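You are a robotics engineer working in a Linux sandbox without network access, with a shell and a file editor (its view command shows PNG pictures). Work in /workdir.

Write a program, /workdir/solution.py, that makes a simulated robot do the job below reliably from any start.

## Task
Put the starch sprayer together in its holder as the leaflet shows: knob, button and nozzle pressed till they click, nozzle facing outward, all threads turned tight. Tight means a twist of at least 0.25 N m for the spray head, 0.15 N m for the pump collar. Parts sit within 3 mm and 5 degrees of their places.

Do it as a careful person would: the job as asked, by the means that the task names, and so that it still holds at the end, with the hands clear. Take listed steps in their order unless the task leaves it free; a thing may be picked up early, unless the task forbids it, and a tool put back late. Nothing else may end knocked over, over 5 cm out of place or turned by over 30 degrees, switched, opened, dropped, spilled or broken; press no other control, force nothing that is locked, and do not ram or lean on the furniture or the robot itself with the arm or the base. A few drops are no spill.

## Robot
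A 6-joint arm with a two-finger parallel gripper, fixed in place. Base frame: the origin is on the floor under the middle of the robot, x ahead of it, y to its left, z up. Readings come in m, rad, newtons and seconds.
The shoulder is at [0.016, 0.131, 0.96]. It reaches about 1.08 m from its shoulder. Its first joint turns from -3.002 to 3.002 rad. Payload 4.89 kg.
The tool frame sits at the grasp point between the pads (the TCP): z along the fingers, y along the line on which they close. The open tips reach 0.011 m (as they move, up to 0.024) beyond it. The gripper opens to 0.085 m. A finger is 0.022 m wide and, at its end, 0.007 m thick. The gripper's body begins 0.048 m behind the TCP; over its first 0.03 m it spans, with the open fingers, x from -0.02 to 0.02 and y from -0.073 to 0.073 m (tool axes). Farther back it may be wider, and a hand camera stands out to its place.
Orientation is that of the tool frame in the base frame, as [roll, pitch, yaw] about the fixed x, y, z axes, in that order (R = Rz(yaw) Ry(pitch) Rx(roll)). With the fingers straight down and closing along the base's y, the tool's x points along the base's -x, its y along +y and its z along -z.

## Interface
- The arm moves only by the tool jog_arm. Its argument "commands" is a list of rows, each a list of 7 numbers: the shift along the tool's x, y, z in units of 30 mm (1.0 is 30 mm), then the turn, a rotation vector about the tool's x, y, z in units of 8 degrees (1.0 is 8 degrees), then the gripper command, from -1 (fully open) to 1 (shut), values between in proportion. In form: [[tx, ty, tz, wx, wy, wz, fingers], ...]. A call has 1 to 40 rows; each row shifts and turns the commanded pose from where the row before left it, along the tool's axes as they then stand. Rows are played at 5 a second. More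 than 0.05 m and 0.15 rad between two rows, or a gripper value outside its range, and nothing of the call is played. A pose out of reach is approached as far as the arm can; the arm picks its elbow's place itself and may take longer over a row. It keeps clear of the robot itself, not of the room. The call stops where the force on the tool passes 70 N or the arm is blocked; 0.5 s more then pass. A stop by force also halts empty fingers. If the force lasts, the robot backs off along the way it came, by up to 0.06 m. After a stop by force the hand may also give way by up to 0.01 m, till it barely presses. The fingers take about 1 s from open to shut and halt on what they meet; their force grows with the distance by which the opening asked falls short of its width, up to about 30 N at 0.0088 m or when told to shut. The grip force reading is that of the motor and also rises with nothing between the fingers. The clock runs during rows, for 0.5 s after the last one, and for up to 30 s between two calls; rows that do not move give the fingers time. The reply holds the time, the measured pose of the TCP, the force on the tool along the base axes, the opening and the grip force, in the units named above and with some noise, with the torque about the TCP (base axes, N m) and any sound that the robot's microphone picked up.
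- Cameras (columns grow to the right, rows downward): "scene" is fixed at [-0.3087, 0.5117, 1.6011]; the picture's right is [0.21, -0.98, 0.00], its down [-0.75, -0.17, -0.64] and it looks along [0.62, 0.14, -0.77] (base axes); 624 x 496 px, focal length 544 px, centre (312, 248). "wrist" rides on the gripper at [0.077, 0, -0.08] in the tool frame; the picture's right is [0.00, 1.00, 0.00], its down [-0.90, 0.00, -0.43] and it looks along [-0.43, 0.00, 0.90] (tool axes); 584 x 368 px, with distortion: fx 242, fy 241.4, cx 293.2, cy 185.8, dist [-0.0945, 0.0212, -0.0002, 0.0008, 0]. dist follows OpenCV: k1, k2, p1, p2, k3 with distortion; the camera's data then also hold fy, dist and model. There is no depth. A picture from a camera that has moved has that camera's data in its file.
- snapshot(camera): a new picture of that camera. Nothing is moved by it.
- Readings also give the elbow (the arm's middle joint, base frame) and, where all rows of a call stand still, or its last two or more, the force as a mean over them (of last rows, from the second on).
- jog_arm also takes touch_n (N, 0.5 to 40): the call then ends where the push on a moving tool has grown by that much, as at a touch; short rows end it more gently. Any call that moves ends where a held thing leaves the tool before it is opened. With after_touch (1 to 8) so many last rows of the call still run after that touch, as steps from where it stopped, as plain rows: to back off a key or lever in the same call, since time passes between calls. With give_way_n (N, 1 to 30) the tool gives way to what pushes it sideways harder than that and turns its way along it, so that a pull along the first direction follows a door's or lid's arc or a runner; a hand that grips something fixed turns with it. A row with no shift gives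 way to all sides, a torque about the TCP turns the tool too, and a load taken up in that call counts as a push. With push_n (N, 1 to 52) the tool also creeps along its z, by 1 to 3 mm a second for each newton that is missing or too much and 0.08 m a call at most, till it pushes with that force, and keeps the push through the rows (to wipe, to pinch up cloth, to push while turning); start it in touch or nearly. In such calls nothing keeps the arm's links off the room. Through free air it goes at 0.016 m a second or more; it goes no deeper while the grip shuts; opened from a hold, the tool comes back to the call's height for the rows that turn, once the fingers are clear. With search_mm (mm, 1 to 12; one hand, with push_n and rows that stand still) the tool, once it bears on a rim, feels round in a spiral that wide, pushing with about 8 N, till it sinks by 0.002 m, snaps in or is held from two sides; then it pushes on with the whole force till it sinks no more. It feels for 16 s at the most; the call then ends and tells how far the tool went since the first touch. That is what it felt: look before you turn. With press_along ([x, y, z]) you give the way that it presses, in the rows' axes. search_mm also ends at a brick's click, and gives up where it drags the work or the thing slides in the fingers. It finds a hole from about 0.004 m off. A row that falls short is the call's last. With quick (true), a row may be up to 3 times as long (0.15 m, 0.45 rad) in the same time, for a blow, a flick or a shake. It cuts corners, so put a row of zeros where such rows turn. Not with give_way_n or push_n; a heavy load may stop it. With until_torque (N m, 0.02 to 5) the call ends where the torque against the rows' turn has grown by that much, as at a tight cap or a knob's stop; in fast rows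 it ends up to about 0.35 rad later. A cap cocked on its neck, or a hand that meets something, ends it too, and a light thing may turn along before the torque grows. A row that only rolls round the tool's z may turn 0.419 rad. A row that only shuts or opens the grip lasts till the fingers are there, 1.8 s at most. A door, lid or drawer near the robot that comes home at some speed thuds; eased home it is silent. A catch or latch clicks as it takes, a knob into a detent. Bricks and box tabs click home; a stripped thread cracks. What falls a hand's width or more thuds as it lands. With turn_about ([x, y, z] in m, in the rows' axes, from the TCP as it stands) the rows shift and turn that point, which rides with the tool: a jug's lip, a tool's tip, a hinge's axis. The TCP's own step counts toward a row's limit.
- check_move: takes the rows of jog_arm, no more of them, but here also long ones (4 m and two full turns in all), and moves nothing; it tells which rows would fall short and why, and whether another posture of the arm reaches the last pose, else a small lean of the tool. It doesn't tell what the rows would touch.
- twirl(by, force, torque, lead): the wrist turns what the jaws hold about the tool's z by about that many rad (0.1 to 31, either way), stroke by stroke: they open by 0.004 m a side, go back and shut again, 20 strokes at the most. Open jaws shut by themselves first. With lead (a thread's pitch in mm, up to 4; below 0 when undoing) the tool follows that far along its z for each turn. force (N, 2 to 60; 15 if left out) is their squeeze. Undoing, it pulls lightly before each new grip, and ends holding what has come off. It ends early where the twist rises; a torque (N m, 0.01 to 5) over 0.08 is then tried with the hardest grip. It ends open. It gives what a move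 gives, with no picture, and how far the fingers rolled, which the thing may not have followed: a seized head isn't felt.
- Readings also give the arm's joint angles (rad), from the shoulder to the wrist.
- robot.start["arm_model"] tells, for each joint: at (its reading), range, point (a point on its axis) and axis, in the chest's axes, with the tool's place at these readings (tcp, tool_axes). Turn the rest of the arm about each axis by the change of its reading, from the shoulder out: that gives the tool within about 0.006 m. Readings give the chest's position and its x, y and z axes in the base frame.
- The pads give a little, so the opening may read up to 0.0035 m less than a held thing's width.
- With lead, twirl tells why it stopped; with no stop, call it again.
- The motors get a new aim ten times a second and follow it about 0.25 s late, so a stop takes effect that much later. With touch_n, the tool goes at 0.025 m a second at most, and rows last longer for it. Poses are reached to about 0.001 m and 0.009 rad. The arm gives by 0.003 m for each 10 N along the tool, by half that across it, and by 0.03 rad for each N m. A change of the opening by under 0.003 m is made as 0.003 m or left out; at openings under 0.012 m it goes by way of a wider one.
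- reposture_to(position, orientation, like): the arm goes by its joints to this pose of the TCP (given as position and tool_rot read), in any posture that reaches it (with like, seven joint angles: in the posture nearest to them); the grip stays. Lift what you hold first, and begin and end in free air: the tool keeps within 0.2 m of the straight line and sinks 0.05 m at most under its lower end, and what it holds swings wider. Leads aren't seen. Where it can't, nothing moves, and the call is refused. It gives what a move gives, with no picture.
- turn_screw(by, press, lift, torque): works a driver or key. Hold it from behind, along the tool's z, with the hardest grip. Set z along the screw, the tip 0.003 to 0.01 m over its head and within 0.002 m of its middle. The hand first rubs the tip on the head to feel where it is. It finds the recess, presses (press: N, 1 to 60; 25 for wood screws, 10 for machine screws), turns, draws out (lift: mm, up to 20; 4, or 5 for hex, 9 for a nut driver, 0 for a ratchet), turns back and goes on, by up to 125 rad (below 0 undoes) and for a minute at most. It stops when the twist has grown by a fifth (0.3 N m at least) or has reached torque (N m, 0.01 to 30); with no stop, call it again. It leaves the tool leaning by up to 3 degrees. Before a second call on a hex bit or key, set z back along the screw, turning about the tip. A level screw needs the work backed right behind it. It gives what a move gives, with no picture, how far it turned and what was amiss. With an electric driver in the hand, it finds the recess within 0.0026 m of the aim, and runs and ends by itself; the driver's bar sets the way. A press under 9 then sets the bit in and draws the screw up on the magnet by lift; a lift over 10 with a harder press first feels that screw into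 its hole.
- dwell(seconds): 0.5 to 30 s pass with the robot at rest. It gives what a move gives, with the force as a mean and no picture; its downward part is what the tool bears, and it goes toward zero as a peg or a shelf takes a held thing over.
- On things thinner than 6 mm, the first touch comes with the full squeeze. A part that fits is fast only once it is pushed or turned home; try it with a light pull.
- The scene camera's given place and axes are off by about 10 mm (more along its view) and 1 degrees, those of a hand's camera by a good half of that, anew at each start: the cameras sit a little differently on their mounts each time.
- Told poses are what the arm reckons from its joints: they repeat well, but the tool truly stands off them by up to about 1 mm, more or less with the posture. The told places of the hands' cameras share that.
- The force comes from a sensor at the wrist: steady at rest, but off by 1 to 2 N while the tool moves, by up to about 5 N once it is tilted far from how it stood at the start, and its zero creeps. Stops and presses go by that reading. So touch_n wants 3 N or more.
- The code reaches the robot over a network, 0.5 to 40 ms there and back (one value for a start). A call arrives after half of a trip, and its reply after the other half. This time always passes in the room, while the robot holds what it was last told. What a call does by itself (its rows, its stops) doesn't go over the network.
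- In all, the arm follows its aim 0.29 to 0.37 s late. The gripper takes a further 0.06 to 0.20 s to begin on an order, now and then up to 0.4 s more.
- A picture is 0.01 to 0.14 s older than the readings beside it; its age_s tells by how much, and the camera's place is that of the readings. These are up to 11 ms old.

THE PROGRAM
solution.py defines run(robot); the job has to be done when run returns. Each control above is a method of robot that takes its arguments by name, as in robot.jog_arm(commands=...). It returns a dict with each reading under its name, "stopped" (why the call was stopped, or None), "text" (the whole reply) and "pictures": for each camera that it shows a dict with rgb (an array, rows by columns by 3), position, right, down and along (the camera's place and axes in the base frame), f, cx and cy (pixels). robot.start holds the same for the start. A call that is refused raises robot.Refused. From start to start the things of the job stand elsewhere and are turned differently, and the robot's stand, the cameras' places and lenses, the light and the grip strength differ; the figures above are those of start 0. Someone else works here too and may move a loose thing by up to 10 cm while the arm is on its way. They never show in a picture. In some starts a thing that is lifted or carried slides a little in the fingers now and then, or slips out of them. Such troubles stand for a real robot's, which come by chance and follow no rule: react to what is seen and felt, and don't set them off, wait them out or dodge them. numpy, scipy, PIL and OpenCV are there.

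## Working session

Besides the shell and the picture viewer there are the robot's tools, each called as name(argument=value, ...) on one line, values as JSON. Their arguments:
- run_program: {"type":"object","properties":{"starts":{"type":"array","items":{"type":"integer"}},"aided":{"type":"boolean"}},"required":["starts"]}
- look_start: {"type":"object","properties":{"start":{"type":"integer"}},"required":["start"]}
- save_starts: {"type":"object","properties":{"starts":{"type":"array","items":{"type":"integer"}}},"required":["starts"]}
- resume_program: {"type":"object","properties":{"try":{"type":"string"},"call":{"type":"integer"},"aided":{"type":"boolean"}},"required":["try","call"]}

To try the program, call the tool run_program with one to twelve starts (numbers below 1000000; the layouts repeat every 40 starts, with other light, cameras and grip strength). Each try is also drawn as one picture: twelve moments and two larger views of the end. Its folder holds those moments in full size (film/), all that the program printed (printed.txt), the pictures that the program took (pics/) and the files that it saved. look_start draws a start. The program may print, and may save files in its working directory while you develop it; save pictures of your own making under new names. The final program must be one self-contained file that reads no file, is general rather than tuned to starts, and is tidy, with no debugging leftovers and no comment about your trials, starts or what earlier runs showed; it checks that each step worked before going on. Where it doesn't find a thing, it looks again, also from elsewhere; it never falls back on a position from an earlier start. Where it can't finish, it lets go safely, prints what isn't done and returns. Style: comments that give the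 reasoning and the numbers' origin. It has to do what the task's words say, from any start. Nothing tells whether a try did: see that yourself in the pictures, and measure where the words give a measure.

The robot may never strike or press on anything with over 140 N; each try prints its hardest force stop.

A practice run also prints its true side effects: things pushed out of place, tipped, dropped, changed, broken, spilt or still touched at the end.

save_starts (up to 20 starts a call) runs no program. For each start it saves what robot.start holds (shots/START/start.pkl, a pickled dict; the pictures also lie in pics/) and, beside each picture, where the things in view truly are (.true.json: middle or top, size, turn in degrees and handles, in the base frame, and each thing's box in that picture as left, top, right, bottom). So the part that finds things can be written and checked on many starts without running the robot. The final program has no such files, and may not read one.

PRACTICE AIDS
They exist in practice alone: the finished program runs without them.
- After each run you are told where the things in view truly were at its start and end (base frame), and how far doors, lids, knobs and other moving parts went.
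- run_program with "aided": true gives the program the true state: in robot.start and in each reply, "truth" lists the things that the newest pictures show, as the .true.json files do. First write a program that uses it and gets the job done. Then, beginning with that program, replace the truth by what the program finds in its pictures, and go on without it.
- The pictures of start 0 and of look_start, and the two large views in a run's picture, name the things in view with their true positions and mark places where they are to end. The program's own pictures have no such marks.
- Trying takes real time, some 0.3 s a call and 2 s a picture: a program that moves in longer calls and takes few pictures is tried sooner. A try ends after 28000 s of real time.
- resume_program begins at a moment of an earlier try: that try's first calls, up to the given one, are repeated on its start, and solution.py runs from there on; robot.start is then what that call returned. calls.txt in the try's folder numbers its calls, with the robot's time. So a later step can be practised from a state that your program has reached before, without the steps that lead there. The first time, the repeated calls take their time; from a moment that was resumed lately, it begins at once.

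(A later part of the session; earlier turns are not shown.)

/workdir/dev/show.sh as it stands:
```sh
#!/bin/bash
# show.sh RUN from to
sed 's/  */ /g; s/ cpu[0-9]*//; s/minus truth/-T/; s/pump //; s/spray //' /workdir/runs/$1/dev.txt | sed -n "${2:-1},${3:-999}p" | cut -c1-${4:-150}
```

run_program(starts=[210,214,228,235,237,238,46,41], aided=true)

```text
start 210: the program ran to its end; ended at 820 s after 476 calls; force stops 0; side effects: none; picture: runs/025_start210/film.png
truly, at the start (base frame, m): dip tube middle [0.382, 0.547, 0.791], turned -137.0 degrees; sealing ring middle [0.405, 0.625, 0.756], turned 0.0 degrees; pump barrel middle [0.375, 0.809, 0.785], turned 53.0 degrees; pump plunger middle [0.145, 0.83, 0.8], turned 0.0 degrees; spray head middle [0.485, 0.846, 0.765], turned -51.0 degrees; pump collar middle [0.499, 0.611, 0.749], turned 44.0 degrees; pump knob middle [0.128, 0.587, 0.75], turned 140.0 degrees; thumb button middle [0.019, 0.688, 0.749], turned 132.0 degrees; spray nozzle middle [0.549, 0.736, 0.75], turned -153.0 degrees; brown lead middle [-0.08, 0.703, 0.743]; brown plug middle [-0.046, 0.776, 0.746], turned 0.0 degrees; blue plug middle [0.02, 0.776, 0.746], turned 0.0 degrees; brown plug middle [-0.114, 0.776, 0.746], turned 0.0 degrees; yellow lead middle [-0.205, 0.704, 0.743]; yellow plug middle [-0.171, 0.776, 0.746], turned 0.0 degrees; starch bottle middle [0.295, 0.71, 0.803], turned 0.0 degrees
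truly, at the end (base frame, m): spray head middle [0.289, 0.71, 0.867], turned -2.0 degrees; pump collar middle [0.295, 0.71, 0.889], turned 60.0 degrees; pump knob middle [0.296, 0.71, 0.919], turned 122.0 degrees; thumb button middle [0.245, 0.712, 0.87], turned 57.0 degrees; spray nozzle middle [0.355, 0.708, 0.883], turned -1.0 degrees; starch bottle middle [0.295, 0.71, 0.803], turned 0.0 degrees; blue plug middle [0.02, 0.776, 0.746], turned 0.0 degrees; leaflet middle [0.315, 1.029, 0.873], turned 0.0 degrees; brown plug middle [-0.046, 0.776, 0.746], turned 0.0 degrees; brown lead middle [-0.08, 0.703, 0.743]
the dip tube is fitted
the sealing ring is fitted
the spray head is fitted
the pump barrel is fitted
the pump plunger is fitted
the pump collar is fitted
the pump knob is fitted
the thumb button is fitted
the spray nozzle is fitted
the sprayer is put together
cpu 38 s, 476 calls, 72 pictures

start 214: the program ran to its end; ended at 919 s after 542 calls; force stops 0; side effects: none; picture: runs/025_start214/film.png
truly, at the start (base frame, m): dip tube middle [0.437, 0.326, 0.791], turned -138.0 degrees; sealing ring middle [0.622, 0.262, 0.756], turned -45.0 degrees; pump barrel middle [0.529, 0.291, 0.785], turned 36.0 degrees; pump plunger middle [0.583, 0.59, 0.8], turned -45.0 degrees; spray head middle [0.697, 0.492, 0.765], turned 78.0 degrees; pump collar middle [0.525, 0.438, 0.749], turned 129.0 degrees; pump knob middle [0.779, 0.288, 0.75], turned 34.0 degrees; thumb button middle [0.398, 0.538, 0.749], turned 139.0 degrees; spray nozzle middle [0.391, 0.455, 0.75], turned 161.0 degrees; brown lead middle [0.335, 0.66, 0.743]; yellow lead middle [0.246, 0.749, 0.743]; brown plug middle [0.41, 0.687, 0.746], turned -45.0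 degrees; brown plug middle [0.362, 0.735, 0.746], turned -45.0 degrees; blue plug middle [0.457, 0.64, 0.746], turned -45.0 degrees; yellow plug middle [0.322, 0.775, 0.746], turned -45.0 degrees; yellow plug middle [0.273, 0.824, 0.746], turned -45.0 degrees
truly, at the end (base frame, m): spray head middle [0.601, 0.403, 0.867], turned -43.0 degrees; pump collar middle [0.605, 0.4, 0.889], turned 103.0 degrees; pump knob middle [0.605, 0.399, 0.919], turned 51.0 degrees; thumb button middle [0.569, 0.434, 0.87], turned -162.0 degrees; spray nozzle middle [0.649, 0.359, 0.883], turned -42.0 degrees; starch bottle middle [0.605, 0.4, 0.803], turned -45.0 degrees; blue plug middle [0.457, 0.64, 0.746], turned -45.0 degrees; leaflet middle [0.844, 0.611, 0.873], turned -45.0 degrees; brown plug middle [0.41, 0.687, 0.746], turned -45.0 degrees; brown lead middle [0.335, 0.66, 0.743]
the dip tube is fitted
the sealing ring is fitted
moving the pump collar to a free spot
the spray head is fitted
the pump barrel is fitted
the pump plunger is fitted
the pump collar is fitted
the pump knob is not where it was thought to be
the pump knob is fitted
the thumb button is fitted
the spray nozzle is fitted
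the sprayer is put together
cpu 55 s, 542 calls, 86 pictures

start 228: the program ran to its end; ended at 775 s after 468 calls; force stops 0; side effects: none; picture: runs/025_start228/film.png
truly, at the start (base frame, m): dip tube middle [0.222, 0.458, 0.791], turned -118.0 degrees; sealing ring middle [0.305, 0.575, 0.756], turned 0.0 degrees; pump barrel middle [0.342, 0.492, 0.785], turned -65.0 degrees; pump plunger middle [0.045, 0.78, 0.8], turned 0.0 degrees; spray head middle [0.188, 0.78, 0.765], turned -23.0 degrees; pump collar middle [0.413, 0.707, 0.749], turned -96.0 degrees; pump knob middle [0.341, 0.643, 0.75], turned 150.0 degrees; thumb button middle [0.025, 0.86, 0.749], turned -100.0 degrees; spray nozzle middle [0.166, 0.523, 0.75], turned -73.0 degrees; brown lead middle [-0.18, 0.653, 0.743]; brown plug middle [-0.146, 0.726, 0.746], turned 0.0 degrees; yellow lead middle [-0.305, 0.654, 0.743]; blue plug middle [-0.08, 0.726, 0.746], turned 0.0 degrees; brown plug middle [-0.214, 0.726, 0.746], turned 0.0 degrees; yellow plug middle [-0.271, 0.726, 0.746], turned 0.0 degrees
truly, at the end (base frame, m): spray head middle [0.189, 0.66, 0.867], turned 0.0 degrees; pump collar middle [0.195, 0.66, 0.889], turned -91.0 degrees; pump knob middle [0.194, 0.661, 0.919], turned 165.0 degrees; thumb button middle [0.145, 0.66, 0.87], turned -25.0 degrees; spray nozzle middle [0.254, 0.661, 0.883], turned 1.0 degrees; starch bottle middle [0.195, 0.66, 0.803], turned 1.0 degrees; blue plug middle [-0.08, 0.726, 0.746], turned 0.0 degrees; leaflet middle [0.215, 0.979, 0.873], turned 0.0 degrees; brown plug middle [-0.146, 0.726, 0.746], turned 0.0 degrees; brown lead middle [-0.18, 0.653, 0.743]
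the dip tube is fitted
the sealing ring is fitted
the spray head is fitted
the pump barrel is fitted
the pump plunger is fitted
the pump collar is fitted
the pump knob is fitted
the thumb button is fitted
the spray nozzle is fitted
the sprayer is put together
cpu 35 s, 468 calls, 72 pictures

start 235: the program ran to its end; ended at 1139 s after 643 calls; force stops 0; side effects: none; picture: runs/025_start235/film.png
truly, at the start (base frame, m): dip tube middle [0.485, 0.338, 0.791], turned 84.0 degrees; sealing ring middle [0.658, 0.156, 0.756], turned -45.0 degrees; pump barrel middle [0.592, 0.232, 0.785], turned -12.0 degrees; pump plunger middle [0.619, 0.485, 0.8], turned -45.0 degrees; spray head middle [0.781, 0.267, 0.765], turned -160.0 degrees; pump collar middle [0.895, 0.211, 0.749], turned 0.0 degrees; pump knob middle [0.576, 0.061, 0.75], turned -142.0 degrees; thumb button middle [0.747, 0.105, 0.749], turned -43.0 degrees; spray nozzle middle [0.695, 0.448, 0.75], turned 48.0 degrees; starch bottle middle [0.64, 0.294, 0.803], turned -45.0 degrees; brown lead middle [0.37, 0.554, 0.743]; blue plug middle [0.492, 0.535, 0.746], turned -45.0 degrees
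truly, at the end (base frame, m): spray head middle [0.637, 0.298, 0.867], turned -49.0 degrees; pump collar middle [0.64, 0.294, 0.889], turned -26.0 degrees; pump knob middle [0.64, 0.294, 0.919], turned -110.0 degrees; thumb button middle [0.607, 0.331, 0.87], turned 47.0 degrees; spray nozzle middle [0.68, 0.249, 0.883], turned -49.0 degrees; starch bottle middle [0.64, 0.294, 0.803], turned -46.0 degrees; leaflet middle [0.866, 0.463, 0.873], turned -45.0 degrees; blue plug middle [0.492, 0.535, 0.746], turned -45.0 degrees; brown plug middle [0.445, 0.581, 0.746], turned -45.0 degrees; brown lead middle [0.37, 0.554, 0.743]
the dip tube is fitted
the sealing ring is fitted
the spray head is fitted
the pump barrel is fitted
the pump plunger catches 81 mm over its seat
the pump plunger is fitted
the pump collar is fitted
the pump knob catches 12 mm over its seat
the pump knob is fitted
the thumb button is fitted
the spray nozzle is fitted
the sprayer is put together
cpu 46 s, 643 calls, 96 pictures

start 237: the program ran to its end; ended at 850 s after 481 calls; force stops 0; side effects: none; picture: runs/025_start237/film.png
truly, at the start (base frame, m): dip tube middle [0.223, 0.529, 0.791], turned -17.0 degrees; sealing ring middle [0.355, 0.525, 0.756], turned 0.0 degrees; pump barrel middle [0.318, 0.593, 0.785], turned -10.0 degrees; pump plunger middle [0.095, 0.73, 0.8], turned 0.0 degrees; spray head middle [0.468, 0.639, 0.765], turned 74.0 degrees; pump collar middle [0.303, 0.362, 0.749], turned 60.0 degrees; pump knob middle [0.327, 0.755, 0.75], turned -136.0 degrees; thumb button middle [0.373, 0.441, 0.749], turned 32.0 degrees; spray nozzle middle [0.211, 0.444, 0.75], turned 167.0 degrees; brown lead middle [-0.13, 0.603, 0.743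]; yellow lead middle [-0.255, 0.604, 0.743]; brown plug middle [-0.164, 0.676, 0.746], turned 0.0 degrees; brown plug middle [-0.096, 0.676, 0.746], turned 0.0 degrees; yellow plug middle [-0.221, 0.676, 0.746], turned 0.0 degrees; blue plug middle [-0.03, 0.676, 0.746], turned 0.0 degrees; yellow plug middle [-0.289, 0.676, 0.746], turned 0.0 degrees
truly, at the end (base frame, m): spray head middle [0.24, 0.61, 0.867], turned -5.0 degrees; pump collar middle [0.245, 0.61, 0.889], turned 56.0 degrees; pump knob middle [0.245, 0.61, 0.919], turned -137.0 degrees; thumb button middle [0.195, 0.614, 0.87], turned -10.0 degrees; spray nozzle middle [0.305, 0.605, 0.883], turned -3.0 degrees; starch bottle middle [0.245, 0.61, 0.803], turned -1.0 degrees; blue plug middle [-0.03, 0.676, 0.746], turned 0.0 degrees; leaflet middle [0.265, 0.929, 0.873], turned 0.0 degrees; brown plug middle [-0.096, 0.676, 0.746], turned 0.0 degrees; brown lead middle [-0.13, 0.603, 0.743]
the dip tube is fitted
the sealing ring is fitted
the spray head is fitted
the pump barrel is fitted
the pump plunger is fitted
the pump collar is fitted
the pump knob is fitted
the thumb button is fitted
the spray nozzle is fitted
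the sprayer is put together
cpu 35 s, 481 calls, 72 pictures

start 238: the program ran to its end; ended at 1955 s after 1113 calls; force stops 10, the hardest at 76 N; side effects: none; picture: runs/025_start238/film.png
truly, at the start (base frame, m): dip tube middle [0.108, 0.66, 0.791], turned -111.0 degrees; sealing ring middle [0.457, 0.621, 0.756], turned -1.0 degrees; pump barrel middle [0.268, 0.665, 0.785], turned 120.0 degrees; pump plunger middle [0.195, 0.83, 0.8], turned 0.0 degrees; spray head middle [0.455, 0.841, 0.765], turned 17.0 degrees; pump collar middle [0.337, 0.567, 0.749], turned -16.0 degrees; pump knob middle [0.583, 0.757, 0.75], turned 31.0 degrees; thumb button middle [0.336, 0.778, 0.749], turned -6.0 degrees; spray nozzle middle [0.539, 0.473, 0.75], turned 162.0 degrees; yellow lead middle [-0.155, 0.704, 0.743]; brown lead middle [-0.03, 0.703, 0.743]; yellow plug middle [-0.121, 0.776, 0.746], turned 0.0 degrees; brown plug middle [-0.064, 0.776, 0.746], turned 0.0 degrees; yellow plug middle [-0.189, 0.776, 0.746], turned 0.0 degrees; brown plug middle [0.004, 0.776, 0.746], turned 0.0 degrees; blue plug middle [0.07, 0.776, 0.746], turned 0.0 degrees
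truly, at the end (base frame, m): spray head middle [0.34, 0.709, 0.867], turned 0.0 degrees; pump collar middle [0.346, 0.709, 0.889], turned -13.0 degrees; pump knob middle [0.346, 0.708, 0.919], turned 26.0 degrees; spray nozzle middle [0.539, 0.473, 0.75], turned 162.0 degrees; starch bottle middle [0.346, 0.709, 0.803], turned 0.0 degrees; blue plug middle [0.07, 0.776, 0.746], turned 0.0 degrees; leaflet middle [0.365, 1.029, 0.873], turned 0.0 degrees; brown plug middle [0.004, 0.776, 0.746], turned 0.0 degrees; brown lead middle [-0.03, 0.703, 0.743]
tted
the sealing ring left the fingers
the sealing ring is fitted
the spray head is not where it was thought to be
moving the spray head to a free spot
the spray head is fitted
the pump barrel catches 75 mm over its seat
the pump barrel is fitted
the pump plunger is fitted
the pump collar left the fingers
the pump collar is fitted
the pump knob left the fingers
the pump knob is fitted
the arm stopped: stopped in row 2: the force on the tool passed its limit at 76 N (the readings are from after the stop); the commanded pose is now the measured one
the arm stopped: stopped in row 2: the force on the tool passed its limit at 74 N (the readings are from after the stop); the commanded pose is now the measured one
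the arm stopped: stopped in row 2: the force on the tool passed its limit at 73 N (the readings are from after the stop); the commanded pose is now the measured one
the arm stopped: stopped in row 2: the force on the tool passed its limit at 72 N (the readings are from after the stop); the commanded pose is now the measured one
the arm stopped: stopped in row 2: the force on the tool passed its limit at 74 N (the readings are from after the stop); the commanded pose is now the measured one
the arm stopped: stopped in row 2: the force on the tool passed its limit at 73 N (the readings are from after the stop); the commanded pose is now the measured one
the fingers met something on their way to the thumb button
the fingers met something on their way to the thumb button
the arm stopped: stopped in row 2: the force on the tool passed its limit at 74 N (the readings are from after the stop); the commanded pose is now the measured one
the arm stopped: stopped in row 2: the force on the tool passed its limit at 73 N (the readings are from after the stop); the commanded pose is now the measured one
the fingers met something on their way to the thumb button
the fingers met something on their way to the thumb button
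the fingers met something on their way to the thumb button
the fingers met something on their way to the thumb button
the arm stopped: stopped in row 2: the force on the tool passed its limit at 70 N (the readings are from after the stop); the commanded pose is now the measured one
the arm stopped: stopped in row 2: the force on the tool passed its limit at 74 N (the readings are from after the stop); the commanded pose is now the measured one
the thumb button would not go home
not done: thumb button, spray nozzle
cpu 133 s, 1113 calls, 196 pictures

start 46: the program ran to its end; ended at 1286 s after 796 calls; force stops 0; side effects: none; picture: runs/025_start46/film.png
truly, at the start (base frame, m): dip tube middle [0.391, 0.3, 0.791], turned -102.0 degrees; sealing ring middle [0.66, 0.162, 0.756], turned -44.0 degrees; pump barrel middle [0.434, 0.467, 0.785], turned -7.0 degrees; pump plunger middle [0.619, 0.485, 0.8], turned -45.0 degrees; spray head middle [0.8, 0.298, 0.765], turned 104.0 degrees; pump collar middle [0.583, 0.094, 0.749], turned 0.0 degrees; pump knob middle [0.739, 0.199, 0.75], turned 31.0 degrees; thumb button middle [0.556, 0.231, 0.749], turned -64.0 degrees; spray nozzle middle [0.778, 0.159, 0.75], turned -166.0 degrees; starch bottle middle [0.64, 0.294, 0.803], turned -45.0 degrees
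truly, at the end (base frame, m): spray head middle [0.637, 0.298, 0.867], turned -47.0 degrees; pump collar middle [0.641, 0.294, 0.889], turned 5.0 degrees; pump knob middle [0.64, 0.294, 0.919], turned 45.0 degrees; thumb button middle [0.607, 0.331, 0.87], turned -80.0 degrees; spray nozzle middle [0.682, 0.25, 0.883], turned -46.0 degrees; starch bottle middle [0.641, 0.294, 0.803], turned -45.0 degrees; blue plug middle [0.497, 0.528, 0.746], turned -16.0 degrees; leaflet middle [0.84, 0.524, 0.873], turned -46.0 degrees; brown plug middle [0.444, 0.582, 0.746], turned -44.0 degrees; brown lead middle [0.37, 0.554, 0.743]
the dip tube left the fingers
the dip tube is fitted
the sealing ring is fitted
the spray head is fitted
the pump barrel left the fingers
moving the pump barrel to a free spot
the fingers met something on their way to the pump barrel
moving the pump barrel to a free spot
the pump barrel is not under the hand as expected
moving the pump barrel to a free spot
the pump barrel is fitted
the pump plunger is fitted
the pump collar is fitted
the pump knob is fitted
the thumb button is fitted
the spray nozzle left the fingers
moving the spray nozzle to a free spot
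moving the spray nozzle to a free spot
the spray nozzle is fitted
the sprayer is put together
cpu 83 s, 796 calls, 134 pictures

start 41: the program ran to its end; ended at 882 s after 516 calls; force stops 0; side effects: none; picture: runs/025_start41/film.png
truly, at the start (base frame, m): dip tube middle [0.22, 0.853, 0.791], turned 45.0 degrees; sealing ring middle [0.405, 0.625, 0.756], turned 0.0 degrees; pump barrel middle [0.257, 0.583, 0.785], turned -96.0 degrees; pump plunger middle [0.145, 0.83, 0.8], turned 0.0 degrees; spray head middle [0.42, 0.835, 0.765], turned 171.0 degrees; pump collar middle [0.308, 0.852, 0.749], turned 180.0 degrees; pump knob middle [0.335, 0.596, 0.75], turned -44.0 degrees; thumb button middle [0.44, 0.54, 0.749], turned -156.0 degrees; spray nozzle middle [0.182, 0.564, 0.75], turned -82.0 degrees
truly, at the end (base frame, m): spray head middle [0.29, 0.71, 0.867], turned 1.0 degrees; pump collar middle [0.295, 0.711, 0.889], turned 168.0 degrees; pump knob middle [0.296, 0.711, 0.919], turned -30.0 degrees; thumb button middle [0.245, 0.71, 0.87], turned -80.0 degrees; spray nozzle middle [0.355, 0.711, 0.883], turned 1.0 degrees; starch bottle middle [0.295, 0.711, 0.803], turned 1.0 degrees; blue plug middle [0.02, 0.776, 0.746], turned 0.0 degrees; leaflet middle [0.315, 1.029, 0.873], turned 0.0 degrees; brown plug middle [-0.046, 0.776, 0.746], turned 0.0 degrees; brown lead middle [-0.08, 0.703, 0.743]
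the dip tube is fitted
the jaws shut to 2 mm on the sealing ring, not to 12 mm
the sealing ring is fitted
the spray head is fitted
the pump barrel is fitted
the pump plunger is fitted
the pump collar is fitted
the pump knob is fitted
the thumb button is fitted
the spray nozzle is fitted
the sprayer is put together
cpu 50 s, 516 calls, 82 pictures
```

```bash
cd /workdir; dev/show.sh 025_start238 | grep -E "inspect thumb|pick thumb|restage|TROUBLE|inspect head|pick head" | head -22 | cut -c1-125; echo; dev/show.sh 025_start46 | grep -E "barrel" | cut -c1-135 | head -24
```

```text
[109 175s] insert TROUBLE the sealing ring left the fingers
[187 285s] inspect TROUBLE the head is not where it was thought to be
[222 338s] inspect head 87.2 135.5 27.8 88.7 28.6 49.4 q 0.48 | -T [ 1. 0.1 -0.4] tilt 89/90 yaw 50/49
[222 338s] restage
[222 338s] pick head tilt 20 cost 9.0 open 50 w 32
[260 391s] inspect head -75.4 -293.4 0.0 -0.0 -0.0 -39.6 q 0.47 | -T [ 1.4 0.2 -0.2] tilt 0/0 yaw -40/-40
[260 391s] pick head tilt 0 cost 2.9 open 50 w 32
[291 433s] inspect head -0.6 -1.2 110.5 -0.0 -0.2 11.6 q 0.58 | -T [ 1.2 -0.3 0.3] tilt 0/0 yaw 12/11
[307 516s] inspect head -0.2 -0.7 102.4 -0.2 0.1 1.8 q 0.54 | -T [ 1.5 -0.7 0.2] tilt 0/0 yaw 2/2
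[356 644s] insert TROUBLE the barrel catches 75 mm over its seat
[508 884s] insert TROUBLE the collar left the fingers
[628 1167s] pick TROUBLE the knob left the fingers
[713 1291s] inspect thumb button -9.2 68.0 -0.0 -0.0 0.0 25.6 q 0.53 | -T [1.1 0. 0.1] tilt 0/0 yaw 26/-6
[713 1291s] pick thumb button tilt 0 cost 2.2 open 35 w 17
[717 1302s] pick TROUBLE the arm stopped: stopped in row 2: the force on the tool passed its limit at 76 N (the readings are 
[747 1344s] inspect thumb button -8.9 67.9 0.0 -0.0 0.0 -0.1 q 0.54 | -T [ 1.4 -0.1 0.1] tilt 0/0 yaw -0/-6
[747 1344s] pick thumb button tilt 0 cost 2.2 open 35 w 17
[751 1355s] pick TROUBLE the arm stopped: stopped in row 2: the force on the tool passed its limit at 74 N (the readings are 
[762 1371s] inspect thumb button -8.9 67.9 0.0 -0.0 0.0 0.0 q 0.59 | -T [ 1.4 -0.1 0.1] tilt 0/0 yaw 0/-6
[762 1371s] pick thumb button tilt 0 cost 2.2 open 35 w 17
[766 1382s] pick TROUBLE the arm stopped: stopped in row 2: the force on the tool passed its limit at 73 N (the readings are 
[777 1398s] inspect thumb button -9.1 68.1 -0.0 -0.0 0.0 -0.1 q 0.52 | -T [1.2 0.1 0.1] tilt 0/0 yaw -0/-6

[33 42s] stock 9 tube:-181,-171,-0/0 ring:108,-79,13/0 head:106,120,0/0 barrel:-268,-23,0/0 plunger:-150,120,6/0 collar:101,-182,0/0 kn
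[217 373s] inspect barrel -267.8 -22.3 0.0 0.0 -0.0 46.5 q 0.37 | -T [-0.4 0.4 1.1] tilt 0/0 yaw 46/38
[217 373s] pick barrel tilt 0 cost 2.2 open 48 w 30
[230 394s] pick TROUBLE the barrel left the fingers
[249 420s] stock 6 barrel:-285,27,17/91
[264 443s] inspect barrel -287.2 27.1 16.2 -34.4 107.3 106.0 q 0.25 | -T [0.3 2. 3.4] tilt 91/88 yaw -180/-2
[264 443s] pick barrel tilt 10 cost 13.4 open 40 w 22
[273 464s] pick TROUBLE the fingers met something on their way to the barrel
[273 464s] restage TROUBLE the fingers met something on their way to the barrel
[303 504s] inspect barrel -290.3 27.2 17.8 -72.0 -70.7 -68.8 q 0.15 | -T [0.6 2. 3.4] tilt 93/88 yaw 90/-2
[303 504s] pick barrel tilt 20 cost 18.0 open 40 w 22
[309 517s] pick TROUBLE the barrel is not under the hand as expected
[309 517s] restage TROUBLE the barrel is not under the hand as expected
[339 557s] inspect barrel -291.2 27.5 14.9 -71.4 -68.9 -70.4 q 0.19 | -T [0.5 2.4 1.9] tilt 91/88 yaw 91/-2
[339 557s] pick barrel tilt 20 cost 18.1 open 33 w 22
[376 611s] inspect barrel -137.8 -229.2 0.0 0.0 0.0 -39.9 q 0.50 | -T [-0.4 -0. 1.1] tilt 0/0 yaw -40/33
[376 611s] pick barrel tilt 0 cost 2.2 open 48 w 30
[409 670s] inspect barrel -0.1 -0.1 64.7 0.3 -0.0 0.0 q 0.58 | -T [ 0.1 -0.2 0.8] tilt 0/0 yaw 0/24
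```

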